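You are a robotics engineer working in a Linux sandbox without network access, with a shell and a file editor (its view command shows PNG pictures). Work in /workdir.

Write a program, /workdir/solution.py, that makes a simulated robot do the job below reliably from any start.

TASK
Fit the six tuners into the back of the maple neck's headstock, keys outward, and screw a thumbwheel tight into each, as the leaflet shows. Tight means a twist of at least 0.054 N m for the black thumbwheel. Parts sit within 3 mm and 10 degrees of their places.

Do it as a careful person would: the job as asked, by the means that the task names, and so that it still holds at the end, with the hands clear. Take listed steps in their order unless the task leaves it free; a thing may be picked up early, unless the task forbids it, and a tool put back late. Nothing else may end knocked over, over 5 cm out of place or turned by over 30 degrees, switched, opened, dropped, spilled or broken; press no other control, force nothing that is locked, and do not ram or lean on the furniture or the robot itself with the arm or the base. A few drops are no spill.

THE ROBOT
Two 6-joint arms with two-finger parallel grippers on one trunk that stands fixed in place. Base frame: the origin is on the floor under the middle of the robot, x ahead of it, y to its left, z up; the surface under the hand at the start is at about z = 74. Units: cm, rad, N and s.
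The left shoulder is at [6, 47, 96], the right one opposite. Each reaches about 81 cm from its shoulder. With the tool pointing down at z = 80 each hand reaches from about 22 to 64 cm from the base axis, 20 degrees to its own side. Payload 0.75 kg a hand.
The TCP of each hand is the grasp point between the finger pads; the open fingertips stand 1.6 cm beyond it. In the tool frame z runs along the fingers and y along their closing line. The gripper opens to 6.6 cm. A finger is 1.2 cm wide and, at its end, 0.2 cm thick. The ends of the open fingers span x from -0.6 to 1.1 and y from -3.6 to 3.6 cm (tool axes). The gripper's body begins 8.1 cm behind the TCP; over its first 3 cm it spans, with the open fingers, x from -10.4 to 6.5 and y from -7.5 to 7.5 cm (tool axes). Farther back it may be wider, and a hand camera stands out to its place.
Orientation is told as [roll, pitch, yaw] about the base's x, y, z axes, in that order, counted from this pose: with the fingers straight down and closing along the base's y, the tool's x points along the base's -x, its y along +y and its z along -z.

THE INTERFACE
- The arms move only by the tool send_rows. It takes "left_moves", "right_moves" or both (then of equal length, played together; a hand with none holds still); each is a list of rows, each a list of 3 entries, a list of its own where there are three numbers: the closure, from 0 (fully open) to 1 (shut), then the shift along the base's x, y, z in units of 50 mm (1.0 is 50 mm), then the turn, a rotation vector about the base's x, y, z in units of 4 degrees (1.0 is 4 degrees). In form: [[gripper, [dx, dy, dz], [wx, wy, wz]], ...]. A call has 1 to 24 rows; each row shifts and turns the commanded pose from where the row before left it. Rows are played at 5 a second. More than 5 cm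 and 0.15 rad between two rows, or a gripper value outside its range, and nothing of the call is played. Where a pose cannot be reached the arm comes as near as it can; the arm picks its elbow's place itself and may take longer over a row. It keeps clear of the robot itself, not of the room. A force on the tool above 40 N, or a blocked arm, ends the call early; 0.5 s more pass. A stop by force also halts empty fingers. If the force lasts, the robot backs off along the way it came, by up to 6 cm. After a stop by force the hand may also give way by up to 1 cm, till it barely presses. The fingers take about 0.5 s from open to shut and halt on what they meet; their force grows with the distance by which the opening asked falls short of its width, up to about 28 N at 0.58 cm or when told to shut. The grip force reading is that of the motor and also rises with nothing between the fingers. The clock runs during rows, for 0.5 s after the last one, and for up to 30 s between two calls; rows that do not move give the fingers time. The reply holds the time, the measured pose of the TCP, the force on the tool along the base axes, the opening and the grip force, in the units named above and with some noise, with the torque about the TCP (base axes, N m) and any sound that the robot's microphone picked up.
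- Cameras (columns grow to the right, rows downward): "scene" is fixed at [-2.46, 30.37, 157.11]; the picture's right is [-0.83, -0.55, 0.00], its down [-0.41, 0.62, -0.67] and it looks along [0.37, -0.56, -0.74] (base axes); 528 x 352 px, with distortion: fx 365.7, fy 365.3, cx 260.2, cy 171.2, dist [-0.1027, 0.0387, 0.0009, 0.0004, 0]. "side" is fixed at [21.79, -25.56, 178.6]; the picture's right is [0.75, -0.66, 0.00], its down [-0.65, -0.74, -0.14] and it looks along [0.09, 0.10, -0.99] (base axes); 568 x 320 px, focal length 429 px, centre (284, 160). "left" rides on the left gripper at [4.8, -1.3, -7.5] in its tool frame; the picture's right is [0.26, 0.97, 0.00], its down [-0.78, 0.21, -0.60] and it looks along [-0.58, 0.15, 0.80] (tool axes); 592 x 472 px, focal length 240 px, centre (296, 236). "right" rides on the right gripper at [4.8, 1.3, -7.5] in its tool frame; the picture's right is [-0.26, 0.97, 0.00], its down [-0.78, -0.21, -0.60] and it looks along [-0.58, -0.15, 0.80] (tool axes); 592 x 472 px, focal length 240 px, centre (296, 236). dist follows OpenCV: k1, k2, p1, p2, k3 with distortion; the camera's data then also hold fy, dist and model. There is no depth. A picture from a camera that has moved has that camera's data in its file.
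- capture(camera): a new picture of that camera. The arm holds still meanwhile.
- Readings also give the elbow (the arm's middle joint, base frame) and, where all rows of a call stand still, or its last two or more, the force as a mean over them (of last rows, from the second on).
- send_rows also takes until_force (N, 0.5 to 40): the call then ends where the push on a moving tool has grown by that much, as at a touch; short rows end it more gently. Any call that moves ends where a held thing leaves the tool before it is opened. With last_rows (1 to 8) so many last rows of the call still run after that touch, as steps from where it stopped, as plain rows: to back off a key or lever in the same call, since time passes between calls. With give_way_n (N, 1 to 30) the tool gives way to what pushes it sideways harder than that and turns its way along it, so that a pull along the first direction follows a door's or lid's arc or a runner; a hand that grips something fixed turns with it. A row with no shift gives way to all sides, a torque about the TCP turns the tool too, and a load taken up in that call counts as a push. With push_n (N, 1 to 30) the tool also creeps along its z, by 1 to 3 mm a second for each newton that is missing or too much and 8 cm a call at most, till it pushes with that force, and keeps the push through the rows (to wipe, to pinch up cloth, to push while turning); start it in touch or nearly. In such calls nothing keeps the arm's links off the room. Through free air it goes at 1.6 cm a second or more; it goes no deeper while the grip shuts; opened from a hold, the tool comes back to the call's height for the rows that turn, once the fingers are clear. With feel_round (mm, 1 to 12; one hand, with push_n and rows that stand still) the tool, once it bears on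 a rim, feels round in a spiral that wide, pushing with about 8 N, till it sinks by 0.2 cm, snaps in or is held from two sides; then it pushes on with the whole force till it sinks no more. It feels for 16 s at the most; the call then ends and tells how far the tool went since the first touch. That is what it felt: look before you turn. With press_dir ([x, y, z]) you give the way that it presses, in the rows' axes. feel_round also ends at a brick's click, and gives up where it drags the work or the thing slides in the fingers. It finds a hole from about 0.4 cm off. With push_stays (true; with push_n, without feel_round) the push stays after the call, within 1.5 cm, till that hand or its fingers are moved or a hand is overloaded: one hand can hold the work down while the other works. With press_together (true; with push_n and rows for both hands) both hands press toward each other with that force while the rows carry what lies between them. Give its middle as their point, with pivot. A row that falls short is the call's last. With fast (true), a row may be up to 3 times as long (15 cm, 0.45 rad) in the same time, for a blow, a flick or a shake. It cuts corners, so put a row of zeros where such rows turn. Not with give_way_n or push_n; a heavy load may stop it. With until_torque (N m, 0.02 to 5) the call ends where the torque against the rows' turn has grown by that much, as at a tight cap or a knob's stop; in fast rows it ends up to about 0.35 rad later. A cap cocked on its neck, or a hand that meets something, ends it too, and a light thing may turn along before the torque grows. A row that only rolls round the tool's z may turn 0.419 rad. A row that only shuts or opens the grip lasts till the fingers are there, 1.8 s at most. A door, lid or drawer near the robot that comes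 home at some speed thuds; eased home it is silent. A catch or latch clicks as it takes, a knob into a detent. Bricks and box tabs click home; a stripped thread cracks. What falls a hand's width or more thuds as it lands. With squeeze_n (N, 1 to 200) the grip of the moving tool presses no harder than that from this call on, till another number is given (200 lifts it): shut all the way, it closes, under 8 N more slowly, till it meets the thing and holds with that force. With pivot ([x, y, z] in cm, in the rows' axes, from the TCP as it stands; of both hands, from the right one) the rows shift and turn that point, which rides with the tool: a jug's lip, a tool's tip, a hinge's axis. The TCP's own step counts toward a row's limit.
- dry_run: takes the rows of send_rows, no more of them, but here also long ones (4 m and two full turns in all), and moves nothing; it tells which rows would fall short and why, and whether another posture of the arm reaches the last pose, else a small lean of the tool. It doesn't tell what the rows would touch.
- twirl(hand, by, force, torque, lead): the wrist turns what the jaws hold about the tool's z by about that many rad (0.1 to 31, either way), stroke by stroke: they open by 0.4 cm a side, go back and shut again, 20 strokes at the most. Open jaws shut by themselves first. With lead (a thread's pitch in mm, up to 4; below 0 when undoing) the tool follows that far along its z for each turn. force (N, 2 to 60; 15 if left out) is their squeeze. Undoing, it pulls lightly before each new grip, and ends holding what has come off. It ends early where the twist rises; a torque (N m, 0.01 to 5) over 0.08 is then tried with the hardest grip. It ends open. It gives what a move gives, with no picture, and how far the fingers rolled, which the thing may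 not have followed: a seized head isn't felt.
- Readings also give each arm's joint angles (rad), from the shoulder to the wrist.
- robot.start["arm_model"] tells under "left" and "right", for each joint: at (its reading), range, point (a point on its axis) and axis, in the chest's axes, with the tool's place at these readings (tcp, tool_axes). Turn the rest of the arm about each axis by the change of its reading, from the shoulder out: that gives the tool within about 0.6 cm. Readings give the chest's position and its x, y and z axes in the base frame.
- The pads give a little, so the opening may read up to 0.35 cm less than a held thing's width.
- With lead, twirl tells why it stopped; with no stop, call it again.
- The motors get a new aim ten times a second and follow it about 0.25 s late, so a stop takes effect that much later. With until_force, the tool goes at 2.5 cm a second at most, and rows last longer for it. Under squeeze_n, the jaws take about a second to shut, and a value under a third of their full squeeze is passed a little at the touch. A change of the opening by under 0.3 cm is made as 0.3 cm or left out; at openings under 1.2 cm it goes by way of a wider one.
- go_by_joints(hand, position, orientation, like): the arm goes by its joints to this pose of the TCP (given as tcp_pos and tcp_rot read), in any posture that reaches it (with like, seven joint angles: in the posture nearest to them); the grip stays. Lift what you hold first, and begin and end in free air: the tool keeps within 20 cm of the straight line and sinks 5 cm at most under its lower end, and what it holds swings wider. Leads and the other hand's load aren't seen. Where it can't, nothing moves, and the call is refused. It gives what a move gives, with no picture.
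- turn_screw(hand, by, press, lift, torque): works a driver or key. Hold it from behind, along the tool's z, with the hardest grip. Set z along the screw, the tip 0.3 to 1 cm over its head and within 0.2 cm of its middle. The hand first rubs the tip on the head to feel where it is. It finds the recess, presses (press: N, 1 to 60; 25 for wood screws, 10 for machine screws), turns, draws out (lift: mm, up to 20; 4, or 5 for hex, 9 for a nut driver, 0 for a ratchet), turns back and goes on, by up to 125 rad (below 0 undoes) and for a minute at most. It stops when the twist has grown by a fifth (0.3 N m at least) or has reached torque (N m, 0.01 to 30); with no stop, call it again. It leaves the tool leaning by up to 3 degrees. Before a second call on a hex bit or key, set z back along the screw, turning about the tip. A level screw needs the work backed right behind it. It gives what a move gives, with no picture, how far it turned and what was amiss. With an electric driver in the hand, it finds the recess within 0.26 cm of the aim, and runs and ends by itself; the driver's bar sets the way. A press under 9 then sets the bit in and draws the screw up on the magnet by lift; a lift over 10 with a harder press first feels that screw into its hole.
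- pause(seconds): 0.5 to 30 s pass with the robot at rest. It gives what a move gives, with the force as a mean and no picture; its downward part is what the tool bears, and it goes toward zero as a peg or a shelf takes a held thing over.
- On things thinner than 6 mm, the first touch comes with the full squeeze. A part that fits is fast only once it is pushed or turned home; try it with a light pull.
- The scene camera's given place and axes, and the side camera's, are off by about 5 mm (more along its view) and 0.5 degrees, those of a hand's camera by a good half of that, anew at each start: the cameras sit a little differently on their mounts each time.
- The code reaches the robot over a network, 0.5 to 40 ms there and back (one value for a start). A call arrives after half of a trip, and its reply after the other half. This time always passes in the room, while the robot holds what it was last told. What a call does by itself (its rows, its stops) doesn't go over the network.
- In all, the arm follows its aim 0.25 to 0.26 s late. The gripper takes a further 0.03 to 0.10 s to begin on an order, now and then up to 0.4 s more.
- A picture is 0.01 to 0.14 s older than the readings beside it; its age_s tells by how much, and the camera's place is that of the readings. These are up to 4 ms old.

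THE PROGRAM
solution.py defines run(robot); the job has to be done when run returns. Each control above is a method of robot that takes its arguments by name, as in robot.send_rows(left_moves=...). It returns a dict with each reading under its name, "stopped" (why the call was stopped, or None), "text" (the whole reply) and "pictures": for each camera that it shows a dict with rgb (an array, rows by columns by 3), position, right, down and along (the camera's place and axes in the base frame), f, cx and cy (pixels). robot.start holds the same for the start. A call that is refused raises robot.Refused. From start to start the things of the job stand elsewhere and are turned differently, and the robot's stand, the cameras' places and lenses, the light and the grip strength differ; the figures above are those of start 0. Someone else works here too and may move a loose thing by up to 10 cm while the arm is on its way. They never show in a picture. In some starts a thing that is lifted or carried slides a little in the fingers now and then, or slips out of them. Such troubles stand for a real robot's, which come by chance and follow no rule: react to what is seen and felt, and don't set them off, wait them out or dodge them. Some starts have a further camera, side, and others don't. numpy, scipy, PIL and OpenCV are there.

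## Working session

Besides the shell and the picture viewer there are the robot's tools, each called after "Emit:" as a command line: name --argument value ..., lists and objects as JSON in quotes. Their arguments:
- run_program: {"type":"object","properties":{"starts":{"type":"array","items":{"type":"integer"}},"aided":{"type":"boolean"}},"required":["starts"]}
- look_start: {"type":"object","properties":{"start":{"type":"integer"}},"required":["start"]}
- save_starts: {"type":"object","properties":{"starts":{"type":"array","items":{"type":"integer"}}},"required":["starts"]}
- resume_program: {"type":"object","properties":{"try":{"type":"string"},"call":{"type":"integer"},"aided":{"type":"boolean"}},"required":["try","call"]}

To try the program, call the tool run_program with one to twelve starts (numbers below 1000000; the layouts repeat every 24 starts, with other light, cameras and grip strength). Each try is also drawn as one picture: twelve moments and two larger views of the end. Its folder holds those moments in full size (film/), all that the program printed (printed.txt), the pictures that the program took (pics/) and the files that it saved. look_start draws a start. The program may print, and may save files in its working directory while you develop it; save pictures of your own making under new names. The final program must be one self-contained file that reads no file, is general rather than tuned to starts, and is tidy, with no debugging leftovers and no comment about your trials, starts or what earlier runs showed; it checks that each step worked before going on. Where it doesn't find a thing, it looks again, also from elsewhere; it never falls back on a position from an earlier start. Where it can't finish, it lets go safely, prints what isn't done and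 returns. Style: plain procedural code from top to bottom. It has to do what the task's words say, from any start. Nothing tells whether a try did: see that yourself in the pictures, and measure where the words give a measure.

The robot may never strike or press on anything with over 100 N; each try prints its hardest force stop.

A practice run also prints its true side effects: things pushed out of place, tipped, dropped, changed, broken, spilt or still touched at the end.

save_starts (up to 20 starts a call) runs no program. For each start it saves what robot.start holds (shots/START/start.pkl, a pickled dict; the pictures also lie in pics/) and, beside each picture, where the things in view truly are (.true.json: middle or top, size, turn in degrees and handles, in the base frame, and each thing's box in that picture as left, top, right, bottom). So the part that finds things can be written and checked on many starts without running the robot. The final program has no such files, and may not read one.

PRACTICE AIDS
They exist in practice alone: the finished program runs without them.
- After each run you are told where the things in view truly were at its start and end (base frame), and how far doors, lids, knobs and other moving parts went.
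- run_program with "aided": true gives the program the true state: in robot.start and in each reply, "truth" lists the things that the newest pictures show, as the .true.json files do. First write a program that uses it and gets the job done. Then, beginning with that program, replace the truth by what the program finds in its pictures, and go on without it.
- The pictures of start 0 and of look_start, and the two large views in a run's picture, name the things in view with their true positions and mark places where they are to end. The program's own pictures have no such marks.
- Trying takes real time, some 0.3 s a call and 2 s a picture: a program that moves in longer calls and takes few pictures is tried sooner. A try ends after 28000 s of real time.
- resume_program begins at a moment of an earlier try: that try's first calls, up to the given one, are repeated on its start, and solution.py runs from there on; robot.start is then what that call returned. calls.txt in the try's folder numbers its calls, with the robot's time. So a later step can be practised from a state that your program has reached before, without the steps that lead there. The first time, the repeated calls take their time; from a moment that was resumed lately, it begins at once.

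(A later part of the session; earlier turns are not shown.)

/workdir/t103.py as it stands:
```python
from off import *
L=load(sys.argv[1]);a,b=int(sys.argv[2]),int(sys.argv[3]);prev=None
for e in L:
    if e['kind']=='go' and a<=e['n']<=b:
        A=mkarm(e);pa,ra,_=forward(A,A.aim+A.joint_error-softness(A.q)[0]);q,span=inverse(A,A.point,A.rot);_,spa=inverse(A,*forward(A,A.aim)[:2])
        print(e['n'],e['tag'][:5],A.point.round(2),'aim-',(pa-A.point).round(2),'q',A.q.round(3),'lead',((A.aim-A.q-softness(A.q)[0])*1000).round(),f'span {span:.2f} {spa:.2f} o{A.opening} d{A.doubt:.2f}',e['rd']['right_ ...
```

```bash
cd /workdir && cut -c1-190 runs/052_start218/out.txt | grep -v "grip_wheel True"; grep -c "grip_wheel True" runs/052_start218/out.txt; python3 t103.py 052_start218 369 400; cat t90.py; python3 t90.py 052_start218 | cut -c1-170
```

```text
[368 697s c2] review: 2 head[64.68 -4.58] true[] n=5 t*[67.39 -0.6  78.59] y-91 t1 s0.50 |true[ 0.01 -0.03 -0.01] y-92 t0
        w*[67.31 -0.65 80.27] y0 t1 s0.68 |true[0.05 0.   0.03] y-34 t0
[368 697s c0] plan_strokes: l60 [47.1 27.1]
[532 982s c0] stroke: FAILED
[538 992s c1] review: 2 head[64.73 -4.4 ] true[array([64.66, -4.45])] n=5 t*[67.61 -0.4  78.53] y-88 t1 s0.48 |true[ 0.   -0.11  0.04] y-92 t0
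        w*[67.57 -0.36 80.07] y0 t1 s0.64 |true[-0.01 -0.09  0.13] y-138 t0
[538 992s c2] next_step: MARK 112111 turns[0.  0.  1.4 0.  0.  0. ]
[538 992s c0] plan_strokes: l60 [42.18 32.18]
     w[582] grip_wheel False dz 0.23 open 1.76
[585 1061s c0] stroke: FAILED
[591 1071s c1] review: 2 head[64.73 -4.4 ] true[array([64.66, -4.45])] n=5 t*[67.57 -0.39 78.55] y-90 t1 s0.47 |true[-0.08 -0.06  0.02] y-92 t0
        w*[67.52 -0.36 80.08] y0 t0 s0.67 |true[-0.06 -0.09  0.12] y173 t0
[591 1071s c1] next_step: MARK 112111 turns[0.  0.  1.5 0.  0.  0. ]
[591 1071s c0] plan_strokes: l60 [42.18 32.18]
[647 1158s c0] stroke: FAILED
[654 1169s c1] review: 2 head[64.73 -4.4 ] true[array([64.66, -4.45])] n=5 t*[67.59 -0.37 78.57] y-91 t1 s0.45 |true[ 0.01 -0.06 -0.  ] y-92 t0
        w*[67.6  -0.35 80.04] y0 t1 s0.64 |true[-0.04 -0.09  0.06] y101 t0
[654 1169s c1] next_step: MARK 112111 turns[0.  0.  1.8 0.  0.  0. ]
[654 1169s c0] plan_strokes: l60 [42.18 32.18]
[719 1262s c0] stroke: FAILED
[726 1272s c1] review: 2 head[64.73 -4.4 ] true[array([64.66, -4.45])] n=5 t*[67.57 -0.4  78.52] y-89 t1 s0.42 |true[-0.07 -0.07  0.05] y-94 t0
        w*[67.57 -0.34 79.98] y0 t0 s0.58 |true[-0.1  -0.11  0.12] y18 t0
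[726 1272s c1] next_step: MARK 112111 turns[0. 0. 2. 0. 0. 0.]
[726 1272s c0] plan_strokes: l60 [42.18 32.18]
[819 1413s c1] review: 2 head[64.73 -4.4 ] true[array([64.66, -4.45])] n=5 t*[67.53 -0.36 78.59] y-93 t1 s0.48 |true[-0.05 -0.01 -0.01] y-94 t0
        w*[67.52 -0.33 80.02] y0 t1 s0.68 |true[-0.06 -0.01  0.08] y-95 t0
[819 1413s c1] next_step: MARK 112111 turns[0.  0.  2.4 0.  0.  0. ]
[819 1413s c0] plan_strokes: l60 [42.18 32.18]
[1138 1887s c1] review: 2 head[64.73 -4.4 ] true[array([64.66, -4.35])] n=5 t*[67.45 -0.25 78.58] y-93 t1 s0.47 |true[-0.06 -0.02 -0.01] y-94 t0
        w*[67.46 -0.24 79.92] y-0 t1 s0.63 |true[-0.1  -0.11  0.08] y-32 t0
[1138 1887s c2] next_step: MARK 113111 turns[0.  0.  3.7 0.  0.  0. ]
15
369 strok [67.57 -0.59 81.9 ] aim- [ 0.04 -0.08  0.06] q [ 0.599  1.22   0.622  0.619  0.331 -0.76 ] lead [-1. -4.  6.  5. -3. -5.] span 59.32 59.21 o2.78 d0.22 [15.0, 6.0, -3.6] 
370 strok [67.05 -0.81 80.39] aim- [0.09 0.02 0.1 ] q [ 0.599  1.216  0.68   0.723  0.297 -0.868] lead [  1.   2.  -8. -23.   1.  22.] span 58.95 58.92 o2.78 d0.25 [14.8, 6.9, -6.2] 
371 strok [67.14 -0.9  80.44] aim- [-0.    0.11  0.05] q [ 0.598  1.216  0.679  0.722  0.296 -0.868] lead [  2.   3.  -7. -21.   1.  22.] span 58.95 58.92 o1.79 d0.27 [10.3, 4.6, -0.7] 
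372 strok [67.1  -0.76 80.34] aim- [-0.11  0.   -0.44] q [ 0.708  1.218  0.683 -0.803  0.285  0.843] lead [ 1.  6. -1.  2.  1.  2.] span 58.93 58.85 o1.76 d0.30 [-5.2, -5.3, 1.7] 
373 strok [67.14 -0.79 80.47] aim- [-0.15  0.03 -0.58] q [ 0.708  1.218  0.675 -0.778  0.295  0.821] lead [  1.   7.   6. -22.  -9.  24.] span 58.98 58.85 o2.88 d0.33 [-5.0, -8.1, 4.6] 
374 strok [67.32 -0.68 81.57] aim- [0.21 0.03 0.33] q [ 0.599  1.212  0.643  0.626  0.329 -0.768] lead [ -2.   4. -15.  -2.   4.   4.] span 59.19 59.21 o2.88 d0.35 [0.6, 1.4, -1.0] 
375 strok [67.24 -0.9  80.63] aim- [-0.03  0.02 -0.15] q [ 0.598  1.217  0.667  0.689  0.305 -0.834] lead [  1.   1.   4.  12.  -7. -11.] span 59.03 58.92 o2.88 d0.38 [-11.0, -3.7, 2.9] 
376 strok [67.22 -0.85 80.71] aim- [-0.01 -0.03 -0.23] q [ 0.597  1.218  0.663  0.689  0.31  -0.83 ] lead [  1.   1.   8.  12. -12. -16.] span 59.06 58.92 o1.79 d0.40 [-14.8, -5.1, 4.2] 
377 strok [67.14 -0.81 80.5 ] aim- [-0.15  0.05 -0.61] q [ 0.707  1.213  0.689 -0.807  0.28   0.847] lead [ 3. 12. -8.  6.  6. -2.] span 58.88 58.85 o1.79 d0.43 [0.0, -1.1, 1.4] 
378 strok [67.12 -0.81 80.47] aim- [-0.13  0.05 -0.57] q [ 0.707  1.213  0.689 -0.804  0.281  0.85 ] lead [ 2. 11. -8.  4.  5. -5.] span 58.88 58.85 o2.88 d0.45 [0.0, -1.0, 0.1] 
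379 strok [67.32 -0.66 81.53] aim- [0.21 0.01 0.37] q [ 0.6    1.215  0.638  0.619  0.333 -0.763] lead [ -2.   1. -10.   5.  -0.  -2.] span 59.23 59.21 o2.88 d0.48 [-15.2, -7.6, 1.1] 
380 strok [67.15 -0.85 80.51] aim- [ 0.08 -0.07 -0.03] q [ 0.599  1.216  0.675  0.701  0.296 -0.843] lead [-2.  3. -4.  0.  1. -3.] span 58.98 58.92 o2.88 d0.50 [12.0, 3.7, -4.2] 
381 strok [67.19 -0.9  80.53] aim- [ 0.05 -0.02 -0.04] q [ 0.598  1.215  0.679  0.717  0.293 -0.859] lead [ -0.   4.  -8. -16.   5.  14.] span 58.95 58.92 o1.76 d0.53 [17.4, 6.5, -1.8] 
382 strok [67.11 -0.85 80.48] aim- [-0.12  0.09 -0.58] q [ 0.707  1.211  0.692 -0.803  0.282  0.854] lead [  3.  13. -10.   3.   4.  -9.] span 58.86 58.85 o1.76 d0.55 [-8.3, -11.4, 5.9] 
383 strok [67.13 -0.86 80.53] aim- [-0.14  0.1  -0.63] q [ 0.707  1.211  0.691 -0.813  0.283  0.853] lead [  2.  13. -10.  12.   3.  -8.] span 58.87 58.85 o2.88 d0.58 [-4.5, -5.5, 4.5] 
384 strok [67.53 -0.61 82.04] aim- [-0.   -0.05 -0.15] q [ 0.599  1.215  0.627  0.617  0.334 -0.756] lead [-1.  1.  2.  7. -1. -8.] span 59.30 59.21 o2.88 d0.60 [-11.3, -5.5, 1.8] 
385 strok [67.11 -0.87 80.32] aim- [0.01 0.1  0.17] q [ 0.6    1.219  0.674  0.691  0.298 -0.837] lead [ 1. -0. -2. 10. -1. -9.] span 58.99 58.92 o2.88 d0.63 [12.5, 4.6, -6.0] 
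386 strok [67.06 -0.82 80.35] aim- [0.13 0.2  0.53] q [ 0.6    1.217  0.678  0.706  0.297 -0.847] lead [  0.   1. -16.  -2.   7.   2.] span 58.96 58.99 o2.88 d0.65 [-8.4, -3.1, -0.2] 
387 strok [67.11 -0.79 80.4 ] aim- [0.24 0.17 0.73] q [ 0.6    1.219  0.672  0.699  0.297 -0.839] lead [ -0.  -1. -15.   1.   1.  -6.] span 59.00 59.02 o2.88 d0.68 [-3.4, -1.1, -0.6] 
388 strok [67.16 -0.79 80.59] aim- [0.19 0.17 0.54] q [ 0.599  1.216  0.675  0.725  0.296 -0.87 ] lead [  1.   2. -18. -25.   2.  25.] span 58.98 59.02 o1.76 d0.70 [-7.8, -2.6, 0.9] 
389 strok [67.11 -0.87 80.45] aim- [-0.41 -0.23 -1.53] q [ 0.598  1.206  0.718  0.874  0.256 -1.028] lead [  1.  13.  10. -12.   2.  15.] span 58.67 58.50 o1.76 d0.73 [12.8, 5.1, -0.2] 
390 strok [67.14 -0.8  80.47] aim- [-0.15  0.04 -0.57] q [ 0.707  1.215  0.686 -0.808  0.284  0.858] lead [  2.   9.  -4.   8.   2. -13.] span 58.91 58.85 o1.76 d0.75 [-0.9, -2.5, 1.0] 
391 strok [67.12 -0.8  80.43] aim- [-0.13  0.04 -0.53] q [ 0.707  1.215  0.687 -0.803  0.282  0.853] lead [ 2. 10. -6.  2.  4. -7.] span 58.89 58.85 o2.85 d0.78 [-0.5, 0.3, 0.3] 
392 strok [67.3  -0.66 81.5 ] aim- [0.23 0.01 0.4 ] q [ 0.601  1.214  0.64   0.606  0.331 -0.746] lead [ -3.   2. -11.  18.   1. -18.] span 59.22 59.21 o2.85 d0.80 [1.0, 1.8, -0.6] 
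393 strok [67.16 -0.87 80.39] aim- [ 0.12 -0.1   0.09] q [ 0.599  1.22   0.669  0.691  0.302 -0.835] lead [ -2.  -1.   2.  10.  -4. -10.] span 59.02 58.92 o2.85 d0.83 [3.8, 1.6, -3.3] 
394 strok [67.18 -0.86 80.47] aim- [ 0.09 -0.11  0.01] q [ 0.599  1.218  0.672  0.7    0.298 -0.841] lead [-2.  0. -0.  1. -0. -5.] span 59.00 58.92 o1.76 d0.85 [6.5, 2.8, -0.2] 
395 strok [67.13 -0.74 80.56] aim- [-0.14 -0.02 -0.67] q [ 0.707  1.216  0.68  -0.781  0.288  0.828] lead [  2.   9.   2. -19.  -2.  17.] span 58.95 58.85 o1.79 d0.88 [-12.3, -16.1, 7.6] 
396 strok [67.14 -0.62 80.72] aim- [-0.15 -0.14 -0.83] q [ 0.708  1.216  0.676 -0.773  0.287  0.82 ] lead [  1.   9.   6. -27.  -0.  25.] span 58.98 58.85 o2.88 d0.90 [-11.8, -15.9, 7.9] 
397 strok [67.23 -0.6  81.39] aim- [ 0.29 -0.06  0.51] q [ 0.601  1.216  0.639  0.614  0.332 -0.754] lead [ -4.   0. -10.  10.   1. -10.] span 59.22 59.21 o2.88 d0.93 [-9.3, -3.7, -0.6] 
398 strok [67.19 -0.74 80.69] aim- [ 0.08 -0.23 -0.21] q [ 0.6    1.218  0.668  0.695  0.298 -0.838] lead [-3.  1.  4.  6. -1. -7.] span 59.03 58.92 o2.88 d0.95 [4.3, 1.7, -3.4] 
399 strok [67.23 -0.79 80.7 ] aim- [ 0.04 -0.18 -0.22] q [ 0.6    1.218  0.667  0.69   0.298 -0.824] lead [ -3.   1.   4.  11.  -1. -21.] span 59.03 58.92 o1.79 d0.98 [0.7, 1.0, -0.1] 
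400 strok [67.12 -0.77 80.59] aim- [-0.13  0.01 -0.69] q [ 0.708  1.212  0.689 -0.818  0.284  0.865] lead [  1.  12.  -7.  17.   3. -20.] span 58.89 58.85 o1.76 d1.00 [3.1, 3.7, 0.0] 
from off import *
import os
# stroke table: per stroke state at grip / end
def table(r,a=0,b=99999):
    L=[e for e in load(r) if e['kind']=='go']
    for k in range(2,len(L)-1):
        p,x,y=L[k-2:k+1]
        if y['tag']!='stroke' or x['tag']!='stroke' or not a<=y['n']<=b: continue
        A,B,P=[SimpleNamespace(**e['arm']) for e in(x,y,p)]
        if A.opening<2 and P.opening>2:
            def w(e):
                T=[t for t in e['truth'] if t['name'].startswith('black')]
                return min(T,key=lambda t:np.linalg.norm(np.array(t['centre'])-A.point))
            def n(e): return [t['centre'][:2] for t in e['truth'] if 'neck' in t['name']][:1]
            f=lambda e:np.round(e['rd']['right_contact_force']).astype(int)
            m=lambda e:np.round(e['rd']['right_moment'],2)
            print(y['n'],'pre',(P.point-w(p)['centre']).round(1),f(p),'grip',A.opening,f(x),w(x)['centre'],'| end',(B.point-A.point).round(1),'%4.0f'%np.degrees(turn_vector(B.rot@A.rot.T)[2]),B.opening,f(y),m(y),w(y)['centre'],w(y)['tilt'],'yaw',w(x)['yaw'],w(y)['yaw'],n(y),'STOP' if y['text'] else '')
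table(sys.argv[1],*map(int,sys.argv[2:]))
372 pre [0.1 0.1 0.1] [15  7 -6] grip 1.79 [10  5 -1] [67.0, -0.9, 80.4] | end [-0.   0.1 -0.1]  -20 1.76 [-5 -5  2] [ 0.05  0.06 -0.01] [67.1, -0.8, 80.3] 1 yaw -32.0 -4
377 pre [ 0.1 -0.1  0.3] [-11  -4   3] grip 1.79 [-15  -5   4] [67.1, -0.8, 80.3] | end [-0.1  0.  -0.2]  -20 1.79 [ 0 -1  1] [-0.13 -0.04 -0.15] [67.0, -0.9, 80.3] 3 yaw
382 pre [ 0.1 -0.   0.2] [12  4 -4] grip 1.76 [17  6 -2] [67.1, -0.8, 80.3] | end [-0.1  0.  -0. ]  -20 1.76 [ -8 -11   6] [ 0.22 -0.21  0.2 ] [67.0, -0.9, 80.3] 2 yaw -6
389 pre [0.1 0.  0.1] [-3 -1 -1] grip 1.76 [-8 -3  1] [67.1, -0.8, 80.4] | end [-0.  -0.1 -0.1]    0 1.76 [13  5  0] [0.01 0.1  0.11] [67.0, -0.8, 80.3] 1 yaw -78.0 -78.0
395 pre [ 0.1 -0.1  0.1] [ 4  2 -3] grip 1.76 [6 3 0] [67.1, -0.8, 80.3] | end [-0.   0.1  0.1]  -20 1.79 [-12 -16   8] [ 0.14 -0.09  0.22] [67.0, -0.8, 80.4] 3 yaw -99.0
400 pre [0.1 0.1 0.4] [ 4  2 -3] grip 1.79 [1 1 0] [67.1, -0.8, 80.3] | end [-0.1  0.  -0.1]  -20 1.76 [3 4 0] [ 0.04 -0.12  0.  ] [67.0, -0.8, 80.3] 4 yaw -119.0 -134.0 
410 pre [0.1 0.  0.4] [12  6 -2] grip 1.76 [8 4 0] [67.2, -0.8, 80.3] | end [-0.1  0.1 -0.1]  -20 1.76 [-4 -5  2] [0.2  0.02 0.29] [67.1, -0.8, 80.3] 1 yaw -132.0 -149.0 
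415 pre [ 0.2 -0.   0.4] [-12  -5   2] grip 1.79 [8 4 0] [67.2, -0.8, 80.3] | end [ 0. -0. -0.]   -0 1.79 [9 5 0] [ 0.16 -0.21 -0.14] [67.2, -0.8, 80.2] 0 yaw -148.0 -149
423 pre [-0.   0.1  0.3] [-13  -6   1] grip 1.79 [-10  -4   0] [67.1, -0.8, 80.3] | end [-0.  -0.1 -0. ]   -0 1.76 [10  5  0] [0.09 0.1  0.13] [67.1, -0.8, 80.3] 2 yaw -1
431 pre [-0.   0.1  0.3] [12  5 -5] grip 1.76 [-6 -2  0] [67.1, -0.8, 80.2] | end [-0.   0.1 -0. ]  -20 1.76 [-4 -8  3] [ 0.21 -0.25  0.2 ] [67.1, -0.8, 80.3] 1 yaw 178.0
437 pre [ 0.  -0.   0.2] [14  8 -6] grip 1.76 [13  6  0] [67.1, -0.7, 80.3] | end [-0.1  0.1 -0.1]  -20 1.79 [-5 -8  2] [ 0.2  -0.01  0.34] [67.1, -0.7, 80.3] 1 yaw 157.0
443 pre [ 0.1 -0.   0.5] [ 3  2 -2] grip 1.76 [5 2 0] [67.1, -0.7, 80.3] | end [ 0.  -0.  -0.1]  -20 1.76 [7 6 0] [ 0.15 -0.05  0.06] [67.1, -0.8, 80.3] 2 yaw 143.0 130.0
451 pre [0.  0.1 0.4] [13  4 -5] grip 1.76 [6 2 0] [67.1, -0.7, 80.3] | end [ 0.  0. -0.]  -20 1.76 [-12 -16   8] [ 0.16 -0.15  0.28] [67.1, -0.8, 80.4] 1 yaw 130.0 106.0
456 pre [ 0.1 -0.1  0.5] [13  5 -4] grip 1.76 [7 3 0] [67.1, -0.7, 80.3] | end [ 0.   0.1 -0.1]  -20 1.76 [-6 -7  5] [ 0.27 -0.14  0.22] [67.1, -0.8, 80.2] 1 yaw 107.0 82
462 pre [0.2 0.  0.5] [11  4 -4] grip 1.76 [8 3 0] [67.1, -0.7, 80.3] | end [-0.1  0.1 -0.2]  -20 1.76 [-10 -13   5] [ 0.19 -0.21  0.23] [67.0, -0.8, 80.2] 1 yaw 82.0 60.
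468 pre [ 0.1 -0.1  0.3] [13  5 -4] grip 1.76 [ 5  3 -1] [67.0, -0.7, 80.2] | end [0.  0.1 0. ]  -20 1.76 [ 0 -3  1] [ 0.24 -0.13  0.22] [67.1, -0.8, 80.3] 2 yaw 63.0 49.
474 pre [ 0.  -0.1  0.4] [11  4 -3] grip 1.76 [16  5  0] [67.1, -0.7, 80.2] | end [ 0.  0. -0.]  -19 1.76 [-4 -8  4] [ 0.2  -0.25  0.18] [67.1, -0.7, 80.2] 1 yaw 49.0 30.
480 pre [ 0.1 -0.   0.5] [ 5  2 -2] grip 1.76 [7 2 1] [67.1, -0.7, 80.2] | end [-0.   0.  -0.1]  -20 1.76 [-2 -4  3] [-0.08 -0.11 -0.07] [67.1, -0.8, 80.2] 2 yaw 30.0 5.0
486 pre [ 0.1 -0.1  0.5] [13  5 -4] grip 1.79 [6 2 1] [67.1, -0.7, 80.3] | end [-0.   0.  -0.1]  -20 1.76 [-12 -15   6] [ 0.2  -0.18  0.24] [67.1, -0.8, 80.2] 2 yaw 5.0 -
494 pre [ 0.1 -0.   0.4] [-5 -3  1] grip 1.76 [-2  0  2] [67.1, -0.7, 80.2] | end [-0.1  0.   0. ]  -20 1.79 [-10 -17   8] [ 0.19 -0.18  0.23] [67.1, -0.8, 80.3] 1 yaw -1
499 pre [ 0.2 -0.1  0.6] [ 7  4 -2] grip 1.76 [10  5  0] [67.2, -0.7, 80.2] | end [-0.   0.1 -0.1]  -20 1.76 [-2 -5  2] [ 0.25 -0.28  0.27] [67.1, -0.8, 80.2] 1 yaw -36.0
505 pre [ 0.1 -0.1  0.4] [ 2  0 -1] grip 1.76 [-16  -7   5] [67.1, -0.7, 80.2] | end [-0.1  0.1 -0. ]  -20 1.76 [ 6  6 -1] [ 0.23 -0.15  0.24] [67.1, -0.8, 80.2] 1 yaw -5
510 pre [ 0.1 -0.2  0.4] [ 0  1 -1] grip 1.76 [9 5 0] [67.1, -0.7, 80.2] | end [-0.1  0.1 -0.2]  -20 1.76 [8 9 0] [ 0.17 -0.1   0.11] [67.1, -0.8, 80.2] 1 yaw -73.0 -98.0
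516 pre [ 0.1 -0.1  0.4] [ 5  3 -2] grip 1.79 [-2 -1  0] [67.2, -0.7, 80.3] | end [-0.1  0.1  0. ]  -20 1.76 [4 6 0] [0.06 0.04 0.08] [67.1, -0.7, 80.3] 2 yaw -98.0 -121.
524 pre [-0.  -0.1  0.3] [ 4  2 -2] grip 1.79 [ 2 -1  0] [67.1, -0.6, 80.2] | end [ 0.1 -0.1 -0.2]   -0 1.79 [17  7  1] [0.03 0.03 0.09] [67.1, -0.7, 80.2] 0 yaw -121.0 -
531 pre [-0.  -0.1  0.2] [16  8 -6] grip 1.76 [1 1 0] [67.1, -0.7, 80.2] | end [0.  0.1 0.1]    0 3.97 [12  6 -5] [-0.04 -0.04  0.01] [67.2, -0.7, 80.2] 0 yaw -138.0 -138
542 pre [0.1 0.1 0.3] [14  6 -4] grip 1.76 [6 3 0] [67.2, -0.7, 80.2] | end [-0.   0.  -0.1]  -10 1.76 [10 14  0] [-0.03  0.08 -0.08] [67.2, -0.7, 80.2] 0 yaw -138.0 -148
547 pre [0.1 0.  0.3] [16  6 -5] grip 1.79 [8 4 0] [67.2, -0.7, 80.2] | end [ 0.1  0.  -0. ]  -10 1.76 [ -8 -13   5] [ 0.28 -0.19  0.18] [67.2, -0.7, 80.2] 2 yaw -148.0 -
554 pre [0.2 0.2 0.5] [ 2  0 -2] grip 1.79 [-6 -3  0] [67.2, -0.7, 80.2] | end [ 0.  0. -0.]  -10 1.76 [-5 -9  4] [ 0.29 -0.17  0.14] [67.1, -0.7, 80.2] 0 yaw -157.0 -167
560 pre [0.2 0.1 0.2] [20  8 -6] grip 1.79 [9 3 0] [67.1, -0.7, 80.2] | end [-0.  0.  0.]  -10 1.79 [-4 -6  1] [ 0.07 -0.02  0.19] [67.1, -0.6, 80.2] 1 yaw -167.0 -172.0 
567 pre [0.2 0.1 0.3] [-10  -4   2] grip 1.76 [-16  -7   2] [67.2, -0.7, 80.2] | end [-0.1 -0.  -0. ]  -10 1.76 [ -6 -10   4] [ 0.3  -0.19  0.1 ] [67.1, -0.7, 80.2] 0 yaw
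572 pre [0.2 0.1 0.3] [15  7 -6] grip 1.79 [12  6  0] [67.2, -0.7, 80.2] | end [-0.   0.1  0. ]  -10 1.79 [6 5 0] [ 0.27 -0.26  0.21] [67.1, -0.7, 80.2] 1 yaw -176.0 173.
582 pre [0.2 0.1 0.3] [-12  -5  -1] grip 1.76 [-1  0  0] [67.2, -0.7, 80.2] | end [-0.   0.  -0.1]    0 1.76 [21  7 -1] [-0.06  0.13  0.19] [67.1, -0.7, 80.2] 0 yaw 174.0
595 pre [0.2 0.1 0.4] [14  7 -3] grip 1.76 [7 1 0] [67.1, -0.7, 80.2] | end [ 0.1  0.  -0. ]  -10 1.76 [ -7 -10   3] [ 0.27 -0.3   0.14] [67.2, -0.7, 80.2] 1 yaw 173.0 16
600 pre [0.2 0.  0.2] [10  5 -5] grip 1.79 [-2  0  1] [67.2, -0.6, 80.2] | end [-0.1 -0.   0. ]  -10 1.79 [-18 -21   8] [ 0.18 -0.02  0.38] [67.1, -0.6, 80.2] 0 yaw 164.0
605 pre [0.3 0.1 0.4] [-2 -1  0] grip 1.79 [17  8  0] [67.1, -0.7, 80.2] | end [-0. -0.  0.]    0 1.79 [15  6  0] [-0.14  0.23  0.18] [67.1, -0.7, 80.2] 1 yaw 163.0 163.0
611 pre [0.3 0.1 0.4] [ 6  4 -2] grip 1.79 [8 5 0] [67.2, -0.7, 80.2] | end [ 0.  0. -0.]  -10 1.79 [7 8 0] [ 0.25 -0.14  0.15] [67.2, -0.7, 80.2] 0 yaw 156.0 146.0 [[64.
617 pre [0.2 0.1 0.5] [14  7 -2] grip 1.76 [2 1 1] [67.2, -0.7, 80.2] | end [-0. -0. -0.]  -10 1.76 [-3 -2  1] [ 0.   -0.05 -0.01] [67.2, -0.7, 80.2] 0 yaw 146.0 136.0 [[
622 pre [0.2 0.1 0.4] [ 0  0 -1] grip 1.79 [4 1 0] [67.2, -0.7, 80.2] | end [-0.1  0.   0. ]  -10 1.79 [ 6  6 -1] [ 0.25 -0.17  0.15] [67.1, -0.7, 80.2] 0 yaw 137.0 128.0
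627 pre [0.3 0.1 0.3] [ 4  2 -2] grip 1.79 [ 6  2 -1] [67.2, -0.7, 80.2] | end [ 0.  0. -0.]  -10 1.79 [ 9 11  0] [ 0.19 -0.09  0.07] [67.2, -0.7, 80.2] 2 yaw 129.0 119.0
635 pre [0.3 0.2 0.7] [16  7 -3] grip 1.76 [ 5  2 -1] [67.1, -0.7, 80.2] | end [0. 0. 0.]  -10 1.76 [4 5 0] [ 0.28 -0.24  0.16] [67.1, -0.7, 80.2] 0 yaw 119.0 109.0 [[64.
642 pre [0.3 0.2 0.6] [-15  -5   0] grip 1.79 [-4 -2  1] [67.2, -0.7, 80.2] | end [ 0.   0.  -0.1]  -10 1.79 [ -8 -12   5] [ 0.23 -0.17  0.13] [67.2, -0.7, 80.1] 0 yaw 10
658 pre [0.1 0.2 0.7] [-3 -1  2] grip 1.76 [-16  -6   3] [67.2, -0.7, 80.2] | end [ 0.1  0.1 -0. ]  -10 1.76 [ 8 11  0] [-0.06  0.1  -0.08] [67.2, -0.6, 80.2] 2 yaw 100.0
665 pre [0.1 0.1 0.3] [-16  -7   2] grip 1.76 [4 2 0] [67.2, -0.7, 80.2] | end [ 0.  -0.  -0.1]  -10 1.76 [ 8 14  0] [-0.2   0.04 -0.18] [67.2, -0.7, 80.2] 1 yaw 90.0 82.
671 pre [0.2 0.1 0.5] [15  6 -4] grip 1.79 [12  6  1] [67.2, -0.7, 80.1] | end [0.  0.1 0. ]  -10 1.79 [-4 -6  2] [ 0.26 -0.2   0.14] [67.2, -0.7, 80.2] 1 yaw 83.0 74.0 [
678 pre [0.1 0.2 0.5] [ 3  1 -2] grip 1.76 [1 0 1] [67.2, -0.7, 80.2] | end [-0.  -0.  -0.1]  -10 1.76 [11 15  1] [ 0.05  0.09 -0.04] [67.1, -0.7, 80.1] 1 yaw 74.0 61.0 [
685 pre [0.2 0.1 0.5] [ 3  1 -1] grip 1.76 [9 5 0] [67.1, -0.7, 80.1] | end [0.1 0.1 0. ]  -10 1.76 [2 2 0] [ 0.23 -0.17  0.13] [67.2, -0.7, 80.2] 1 yaw 61.0 53.0 [[64.3,
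692 pre [-0.   0.2  0.3] [ 7  3 -2] grip 1.79 [-2  0  0] [67.1, -0.7, 80.1] | end [-0.   0.1 -0. ]  -10 1.79 [6 8 1] [ 0.31 -0.18  0.18] [67.1, -0.7, 80.1] 0 yaw 53.0 42.
700 pre [0.2 0.3 0.5] [2 2 0] grip 1.76 [17  6  0] [67.1, -0.6, 80.1] | end [ 0. -0. -0.]  -10 1.76 [-3 -7  3] [ 0.37 -0.21  0.12] [67.1, -0.7, 80.1] 0 yaw 42.0 32.0 [[64
708 pre [0.2 0.2 0.6] [ 8  4 -1] grip 1.79 [14  5  0] [67.2, -0.7, 80.2] | end [-0.1 -0.  -0.1]   -9 1.76 [-3 -7  3] [ 0.34 -0.27  0.13] [67.1, -0.7, 80.1] 0 yaw 34.0 28.
715 pre [0.2 0.  0.3] [14  6 -5] grip 1.79 [2 3 0] [67.1, -0.7, 80.1] | end [-0.   0.1  0. ]  -10 1.79 [ -5 -11   4] [ 0.31 -0.27  0.2 ] [67.1, -0.6, 80.1] 1 yaw 28.0 18.
732 pre [0.3 0.1 0.5] [-12  -4  -1] grip 1.76 [7 1 0] [67.2, -0.7, 80.2] | end [ 0.  -0.  -0.1]  -11 1.76 [ 0 -2  3] [ 0.23 -0.16  0.16] [67.1, -0.7, 80.1] 0 yaw 19.0 8.0
737 pre [0.3 0.1 0.3] [16  8 -5] grip 1.79 [-3  0  0] [67.2, -0.7, 80.1] | end [-0.   0.1  0. ]  -10 1.79 [-2 -3  1] [ 0.27 -0.34  0.22] [67.1, -0.6, 80.1] 0 yaw 9.0 -1.0
744 pre [0.1 0.2 0.4] [-2  0 -1] grip 1.79 [-7 -3  0] [67.1, -0.7, 80.1] | end [-0.  0.  0.]   -9 1.79 [-4 -7  2] [ 0.33 -0.21  0.14] [67.1, -0.7, 80.1] 0 yaw 0.0 -10.0 [
749 pre [0.2 0.1 0.3] [-1 -1 -1] grip 1.79 [7 3 1] [67.1, -0.6, 80.2] | end [-0. -0.  0.]  -10 1.76 [4 4 0] [-0.26  0.28 -0.21] [67.1, -0.6, 80.2] 0 yaw -10.0 -20.0 [[64.
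754 pre [0.3 0.1 0.4] [ 8  3 -2] grip 1.76 [14  7  1] [67.2, -0.7, 80.1] | end [-0.   0.1 -0.1]  -10 1.76 [11 14  0] [-0.02 -0.05 -0.06] [67.1, -0.7, 80.1] 0 yaw -16.0 -2
759 pre [0.3 0.  0.4] [ 1  0 -1] grip 1.79 [8 3 0] [67.2, -0.7, 80.1] | end [-0.   0.1 -0. ]  -10 1.79 [7 8 0] [ 0.21 -0.17  0.15] [67.2, -0.7, 80.1] 1 yaw -23.0 -33.0 [[
764 pre [0.3 0.1 0.6] [16  8 -3] grip 1.76 [3 0 0] [67.1, -0.7, 80.1] | end [0. 0. 0.]  -10 1.76 [-3 -5  2] [ 0.22 -0.23  0.13] [67.2, -0.7, 80.1] 1 yaw -33.0 -43.0 [[64.
773 pre [0.1 0.2 0.5] [15  7 -2] grip 1.76 [17  9  0] [67.1, -0.7, 80.1] | end [ 0. -0. -0.]  -10 1.76 [8 9 1] [ 0.2  -0.37  0.17] [67.1, -0.7, 80.1] 0 yaw -42.0 -49.0 [[
782 pre [0.2 0.1 0.3] [-16  -8   2] grip 1.79 [-9 -2  1] [67.1, -0.7, 80.2] | end [ 0. -0. -0.]   -0 1.79 [13  4 -1] [ 0.19 -0.09 -0.02] [67.1, -0.6, 80.1] 0 yaw -49.0 -5
790 pre [0.2 0.2 0.5] [-13  -6   1] grip 1.76 [-12  -4   0] [67.1, -0.6, 80.2] | end [-0.  -0.1 -0.1]   -0 1.76 [19  7  0] [-0.14  0.23  0.18] [67.1, -0.7, 80.1] 1 yaw -5
796 pre [0.3 0.2 0.6] [16  6 -4] grip 1.79 [9 6 0] [67.1, -0.7, 80.1] | end [ 0.  0. -0.]  -10 1.76 [ -8 -12   6] [ 0.   -0.04  0.03] [67.1, -0.7, 80.1] 0 yaw -69.0 -77.0
801 pre [0.3 0.1 0.5] [ 9  3 -2] grip 1.79 [ 4  2 -1] [67.1, -0.7, 80.1] | end [0. 0. 0.]  -10 1.79 [1 0 0] [ 0.24 -0.17  0.14] [67.1, -0.6, 80.1] 0 yaw -75.0 -85.0 [[64.
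808 pre [0.2 0.  0.4] [-13  -6   0] grip 1.76 [-6 -4  0] [67.1, -0.6, 80.1] | end [-0.  -0.1 -0. ]   -0 1.76 [15  4  0] [-0.11  0.3   0.19] [67.1, -0.7, 80.1] 0 yaw -85.0
824 pre [0.2 0.  0.4] [-3 -1  0] grip 1.79 [-8 -4  1] [67.1, -0.6, 80.1] | end [ 0.   0.  -0.1]  -10 1.76 [-5 -9  4] [ 0.14 -0.27  0.1 ] [67.2, -0.6, 80.1] 1 yaw -95.0 -1
830 pre [0.2 0.2 0.6] [15  6 -5] grip 1.79 [ 2 -1  1] [67.1, -0.6, 80.1] | end [-0.  -0.  -0.1]   -9 1.79 [-3 -4  2] [ 0.17 -0.19  0.14] [67.1, -0.7, 80.1] 0 yaw -104.0 -
835 pre [0.2 0.1 0.3] [ 2  1 -2] grip 1.79 [20  9 -1] [67.1, -0.6, 80.1] | end [0.  0.1 0. ]  -10 1.79 [7 8 0] [ 0.31 -0.22  0.19] [67.1, -0.6, 80.1] 1 yaw -114.0 -124.0 
843 pre [0.2 0.2 0.5] [-8 -3 -1] grip 1.79 [11  5  0] [67.2, -0.6, 80.2] | end [-0.1 -0.1 -0.1]    0 1.76 [14  6  0] [ 0.03 -0.1  -0.05] [67.1, -0.7, 80.1] 1 yaw -121.0 -
851 pre [0.3 0.1 0.6] [-13  -6   0] grip 1.79 [2 0 0] [67.1, -0.6, 80.1] | end [-0.  -0.  -0.2]   -0 1.79 [18  5  0] [0.02 0.1  0.12] [67.1, -0.7, 80.1] 0 yaw -127.0 -129
863 pre [0.2 0.2 0.3] [-7 -3  0] grip 1.76 [-7 -3  1] [67.1, -0.7, 80.1] | end [-0.1 -0.  -0.1]   -0 1.76 [15  5  0] [0.11 0.01 0.08] [67.1, -0.7, 80.1] 1 yaw -139.0 -139
874 pre [0.3 0.2 0.6] [14  5 -3] grip 1.79 [-13  -6   2] [67.0, -0.7, 80.1] | end [-0.  0. -0.]  -10 1.79 [8 9 1] [ 0.23 -0.11  0.15] [67.0, -0.6, 80.1] 1 yaw -148.0 -158
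880 pre [0.2 0.1 0.4] [-8 -2  0] grip 1.76 [-3 -1  0] [67.0, -0.6, 80.1] | end [ 0. -0. -0.]  -10 1.76 [12 15  1] [-0.17  0.15 -0.18] [67.1, -0.6, 80.1] 0 yaw -158.0 -168
885 pre [0.2 0.1 0.6] [13  6 -4] grip 1.76 [ 8  4 -1] [67.1, -0.6, 80.1] | end [-0.1 -0.  -0. ]  -10 1.76 [8 9 0] [-0.19  0.25 -0.13] [67.0, -0.7, 80.1] 0 yaw -167.0 -177
890 pre [0.4 0.1 0.5] [16  7 -2] grip 1.79 [-6 -2  0] [67.1, -0.7, 80.1] | end [-0.   0.1 -0.1]  -10 1.79 [5 5 0] [ 0.25 -0.12  0.15] [67.0, -0.6, 80.1] 1 yaw -176.0 175.
895 pre [0.4 0.1 0.5] [ 6  3 -2] grip 1.76 [17  6 -1] [67.1, -0.7, 80.1] | end [-0.1 -0.   0. ]  -10 1.76 [ 2 -2  0] [ 0.3  -0.19  0.17] [67.0, -0.7, 80.1] 1 yaw 174.0 16
900 pre [0.3 0.1 0.5] [ 9  4 -4] grip 1.76 [17  8  0] [67.0, -0.7, 80.1] | end [ 0.1  0.1 -0. ]  -10 1.76 [14 18  0] [-0.11  0.11 -0.16] [67.1, -0.6, 80.1] 0 yaw 166.0 15
905 pre [0.2 0.1 0.6] [12  5 -3] grip 1.79 [11  5 -1] [67.1, -0.6, 80.1] | end [-0.  -0.  -0.1]  -10 1.79 [ 9 11 -1] [ 0.08 -0.03  0.07] [67.0, -0.6, 80.1] 0 yaw 157.0 14
910 pre [0.2 0.  0.3] [-1  1 -2] grip 1.79 [11  5  0] [67.1, -0.6, 80.1] | end [ 0.   0.1 -0.1]  -10 1.79 [-7 -9  2] [ 0.22 -0.23  0.36] [67.1, -0.6, 80.1] 0 yaw 146.0 13
919 pre [0.2 0.2 0.6] [15  5 -2] grip 1.76 [-2 -1  1] [67.1, -0.6, 80.1] | end [0.1 0.  0. ]  -10 1.76 [ -8 -13   4] [ 0.26 -0.28  0.17] [67.1, -0.6, 80.1] 1 yaw 141.0 13
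924 pre [ 0.3 -0.   0.4] [ 4  1 -2] grip 1.79 [12  6  0] [67.2, -0.7, 80.1] | end [-0.   0.1 -0. ]  -10 1.79 [ 6  7 -1] [ 0.3  -0.23  0.15] [67.1, -0.6, 80.1] 0 yaw 135.0
929 pre [0.1 0.1 0.4] [16  8 -5] grip 1.76 [18  6  0] [67.1, -0.6, 80.1] | end [ 0.  0. -0.]  -10 1.76 [11 13  0] [ 0.15 -0.1   0.09] [67.1, -0.6, 80.1] 0 yaw 126.0 116.0
934 pre [0.1 0.1 0.4] [15  6 -4] grip 1.79 [13  7  0] [67.2, -0.6, 80.1] | end [-0.1  0.   0. ]  -10 1.79 [7 8 0] [ 0.26 -0.14  0.16] [67.1, -0.6, 80.1] 0 yaw 117.0 107.0
939 pre [0.3 0.  0.5] [ 2  0 -2] grip 1.79 [-5 -2  2] [67.2, -0.6, 80.1] | end [ 0.   0.  -0.1]  -10 1.76 [3 3 0] [ 0.26 -0.18  0.13] [67.2, -0.6, 80.1] 0 yaw 110.0 104.0
945 pre [0.2 0.1 0.5] [-8 -4  1] grip 1.79 [ 0  0 -1] [67.1, -0.6, 80.1] | end [-0. -0. -0.]  -10 1.79 [-4 -7  3] [ 0.24 -0.19  0.14] [67.1, -0.6, 80.1] 1 yaw 104.0 94.0 
952 pre [0.2 0.2 0.6] [ 8  3 -2] grip 1.76 [9 4 0] [67.2, -0.6, 80.1] | end [-0.1 -0.1 -0.1]   -0 1.76 [20  6  0] [ 0.17 -0.25 -0.08] [67.1, -0.7, 80.1] 0 yaw 95.0 95.0 [
963 pre [0.3 0.1 0.5] [2 2 2] grip 1.79 [-9 -2  3] [67.2, -0.7, 80.1] | end [-0.1  0.1 -0.1]  -10 1.76 [ -5 -10   4] [ 0.24 -0.3   0.11] [67.2, -0.6, 80.1] 1 yaw 86.0 78.
969 pre [0.2 0.1 0.4] [ 0  1 -1] grip 1.79 [9 4 0] [67.1, -0.6, 80.1] | end [0. 0. 0.]  -10 1.79 [-3 -8  2] [ 0.38 -0.26  0.19] [67.1, -0.6, 80.1] 0 yaw 78.0 67.0 [[64.3,
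975 pre [0.3 0.1 0.6] [15  7 -2] grip 1.76 [15  5  1] [67.2, -0.6, 80.1] | end [0.  0.1 0. ]  -10 1.76 [1 0 0] [ 0.24 -0.13  0.17] [67.2, -0.6, 80.1] 0 yaw 68.0 58.0 [[64
982 pre [0.1 0.2 0.5] [-16  -7   2] grip 1.76 [-14  -6   1] [67.1, -0.6, 80.1] | end [-0.  0. -0.]  -10 1.76 [-11 -14   6] [-0.06 -0.02 -0.03] [67.1, -0.6, 80.1] 0 yaw 59
987 pre [0.3 0.1 0.5] [-7 -3  0] grip 1.79 [15  7  0] [67.1, -0.6, 80.1] | end [-0.1 -0.1  0. ]  -10 1.79 [-4 -6  4] [ 0.    0.04 -0.04] [67.1, -0.7, 80.1] 1 yaw 51.0 41.
992 pre [0.3 0.  0.6] [-1 -2 -1] grip 1.76 [0 0 0] [67.2, -0.7, 80.1] | end [-0.   0.1 -0. ]  -10 1.76 [-1 -3  2] [ 0.06 -0.03  0.02] [67.2, -0.6, 80.1] 0 yaw 43.0 34.0 [
997 pre [ 0.1 -0.   0.5] [15  9 -4] grip 1.76 [-11  -4   1] [67.2, -0.7, 80.1] | end [-0.   0.1 -0. ]  -10 1.76 [ 9 11  0] [ 0.28 -0.21  0.12] [67.2, -0.6, 80.1] 1 yaw 35
1005 pre [ 0.1 -0.   0.4] [15  7 -6] grip 1.79 [4 1 1] [67.2, -0.6, 80.0] | end [-0.1  0.  -0. ]  -10 1.79 [-15 -22   8] [ 0.13 -0.15  0.28] [67.1, -0.6, 80.1] 0 yaw 27.0
1010 pre [ 0.2 -0.   0.5] [-10  -5   2] grip 1.76 [-9 -3  1] [67.1, -0.6, 80.0] | end [-0.   0.1 -0.1]  -10 1.76 [-7 -9  3] [ 0.29 -0.23  0.13] [67.1, -0.6, 80.1] 1 yaw 2
1015 pre [0.2 0.2 0.4] [16  8 -5] grip 1.79 [-8 -4 -1] [67.1, -0.6, 80.1] | end [-0.1 -0.   0. ]  -10 1.79 [ 0 -3  0] [ 0.22 -0.31  0.13] [67.1, -0.6, 80.0] 0 yaw 11.0 3.
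1023 pre [0.2 0.  0.4] [-12  -6  -2] grip 1.79 [-7 -2  0] [67.1, -0.6, 80.2] | end [-0.2 -0.1 -0.1]   -0 1.79 [9 3 1] [-0.07  0.08  0.12] [67.0, -0.7, 80.1] 2 yaw 5.0 5.0
1032 pre [0.2 0.1 0.4] [-5 -1  0] grip 1.79 [-8 -2  2] [67.1, -0.6, 80.1] | end [-0.1  0.  -0. ]  -10 1.79 [-3 -6  1] [ 0.34 -0.27  0.28] [67.0, -0.6, 80.0] 0 yaw -4.0 -1
1037 pre [ 0.3 -0.   0.5] [13  7 -4] grip 1.76 [ 2  1 -1] [67.1, -0.7, 80.1] | end [-0.   0.1 -0. ]  -10 1.76 [10 12  0] [0.   0.01 0.  ] [67.0, -0.6, 80.0] 0 yaw -13.0 -
1042 pre [0.4 0.1 0.7] [ 4  3 -3] grip 1.79 [4 2 0] [67.1, -0.6, 80.0] | end [-0. -0. -0.]  -10 1.76 [ 9 10  0] [ 0.2  -0.39  0.22] [67.0, -0.6, 80.0] 0 yaw -19.0 -24.0 [
1049 pre [ 0.3 -0.   0.4] [ 9  4 -4] grip 1.79 [2 3 0] [67.1, -0.6, 80.1] | end [-0.   0.1  0. ]  -10 1.79 [4 4 0] [ 0.24 -0.24  0.23] [67.1, -0.6, 80.0] 0 yaw -20.0 -25.
1054 pre [0.2 0.1 0.6] [ 7  3 -3] grip 1.79 [15  7  0] [67.1, -0.6, 80.0] | end [-0.1  0.  -0.1]  -10 1.76 [ 9 10  0] [ 0.15 -0.09  0.09] [67.1, -0.6, 80.0] 0 yaw -21.0 -
1061 pre [0.1 0.2 0.6] [-14  -6   0] grip 1.79 [-12  -5   0] [67.1, -0.6, 80.1] | end [-0. -0. -0.]    0 1.79 [20  6  0] [-0.11  0.2   0.18] [67.1, -0.6, 80.0] 1 yaw -23.
1069 pre [0.1 0.  0.4] [-1  0 -2] grip 1.79 [-9 -4  0] [67.1, -0.6, 80.1] | end [-0.1 -0.  -0.1]  -10 1.79 [ 0 -1  1] [ 0.23 -0.16  0.22] [67.1, -0.6, 80.0] 0 yaw -22.0 -
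1077 pre [0.2 0.1 0.8] [13  6 -4] grip 1.79 [ 8  5 -1] [67.1, -0.6, 80.1] | end [-0.1 -0.  -0.1]   -9 1.76 [3 5 0] [-0.03 -0.06 -0.02] [67.1, -0.6, 80.0] 1 yaw -23.0 -24.
1084 pre [0.1 0.1 0.5] [ 6  3 -4] grip 1.79 [-1  0 -1] [67.1, -0.6, 80.0] | end [-0.  0.  0.]  -10 1.76 [7 9 0] [ 0.19 -0.12  0.15] [67.1, -0.6, 80.0] 1 yaw -24.0 -26.0 [
1092 pre [ 0.2 -0.   0.4] [14  6 -4] grip 1.79 [8 2 0] [67.1, -0.6, 80.1] | end [-0.   0.1 -0.1]  -10 1.79 [6 7 0] [-0.15  0.23  0.07] [67.1, -0.5, 80.0] 0 yaw -25.0 -29.
1097 pre [ 0.2 -0.   0.5] [17  7 -5] grip 1.79 [16  8  0] [67.2, -0.6, 80.1] | end [-0.1  0.1 -0. ]  -10 1.79 [8 8 0] [ 0.25 -0.23  0.2 ] [67.1, -0.6, 80.0] 0 yaw -23.0 -
1103 pre [0.1 0.1 0.4] [20  8 -6] grip 1.79 [8 2 0] [67.1, -0.5, 80.0] | end [-0.1  0.  -0.1]  -10 1.79 [ 0 -4  1] [ 0.21 -0.28  0.24] [67.0, -0.6, 80.0] 0 yaw -27.0 -28.
1109 pre [0.3 0.  0.6] [-8 -4  0] grip 1.79 [8 2 0] [67.1, -0.5, 80.1] | end [-0.1  0.  -0. ]  -10 1.79 [-4 -5  2] [-0.03 -0.06 -0.01] [67.0, -0.5, 80.0] 1 yaw -27.0 -30.
1115 pre [0.1 0.  0.5] [12  5 -2] grip 1.79 [4 2 0] [67.1, -0.5, 80.0] | end [0.  0.1 0. ]  -10 1.79 [-14 -20   6] [ 0.26 -0.19  0.21] [67.0, -0.5, 80.1] 0 yaw -29.0 -30.
1120 pre [ 0.4 -0.1  0.7] [11  5 -5] grip 1.79 [15  7  0] [67.1, -0.6, 80.0] | end [-0.1  0.1 -0. ]  -10 1.79 [ 0 -2  0] [ 0.27 -0.15  0.2 ] [67.0, -0.5, 80.0] 0 yaw -26.
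1127 pre [0.2 0.1 0.5] [-11  -6   0] grip 1.76 [-17  -8   0] [67.0, -0.6, 80.1] | end [-0.  -0.1 -0. ]   -0 1.76 [22  7 -1] [-0.09  0.14  0.14] [67.0, -0.6, 80.0] 1 yaw -
```

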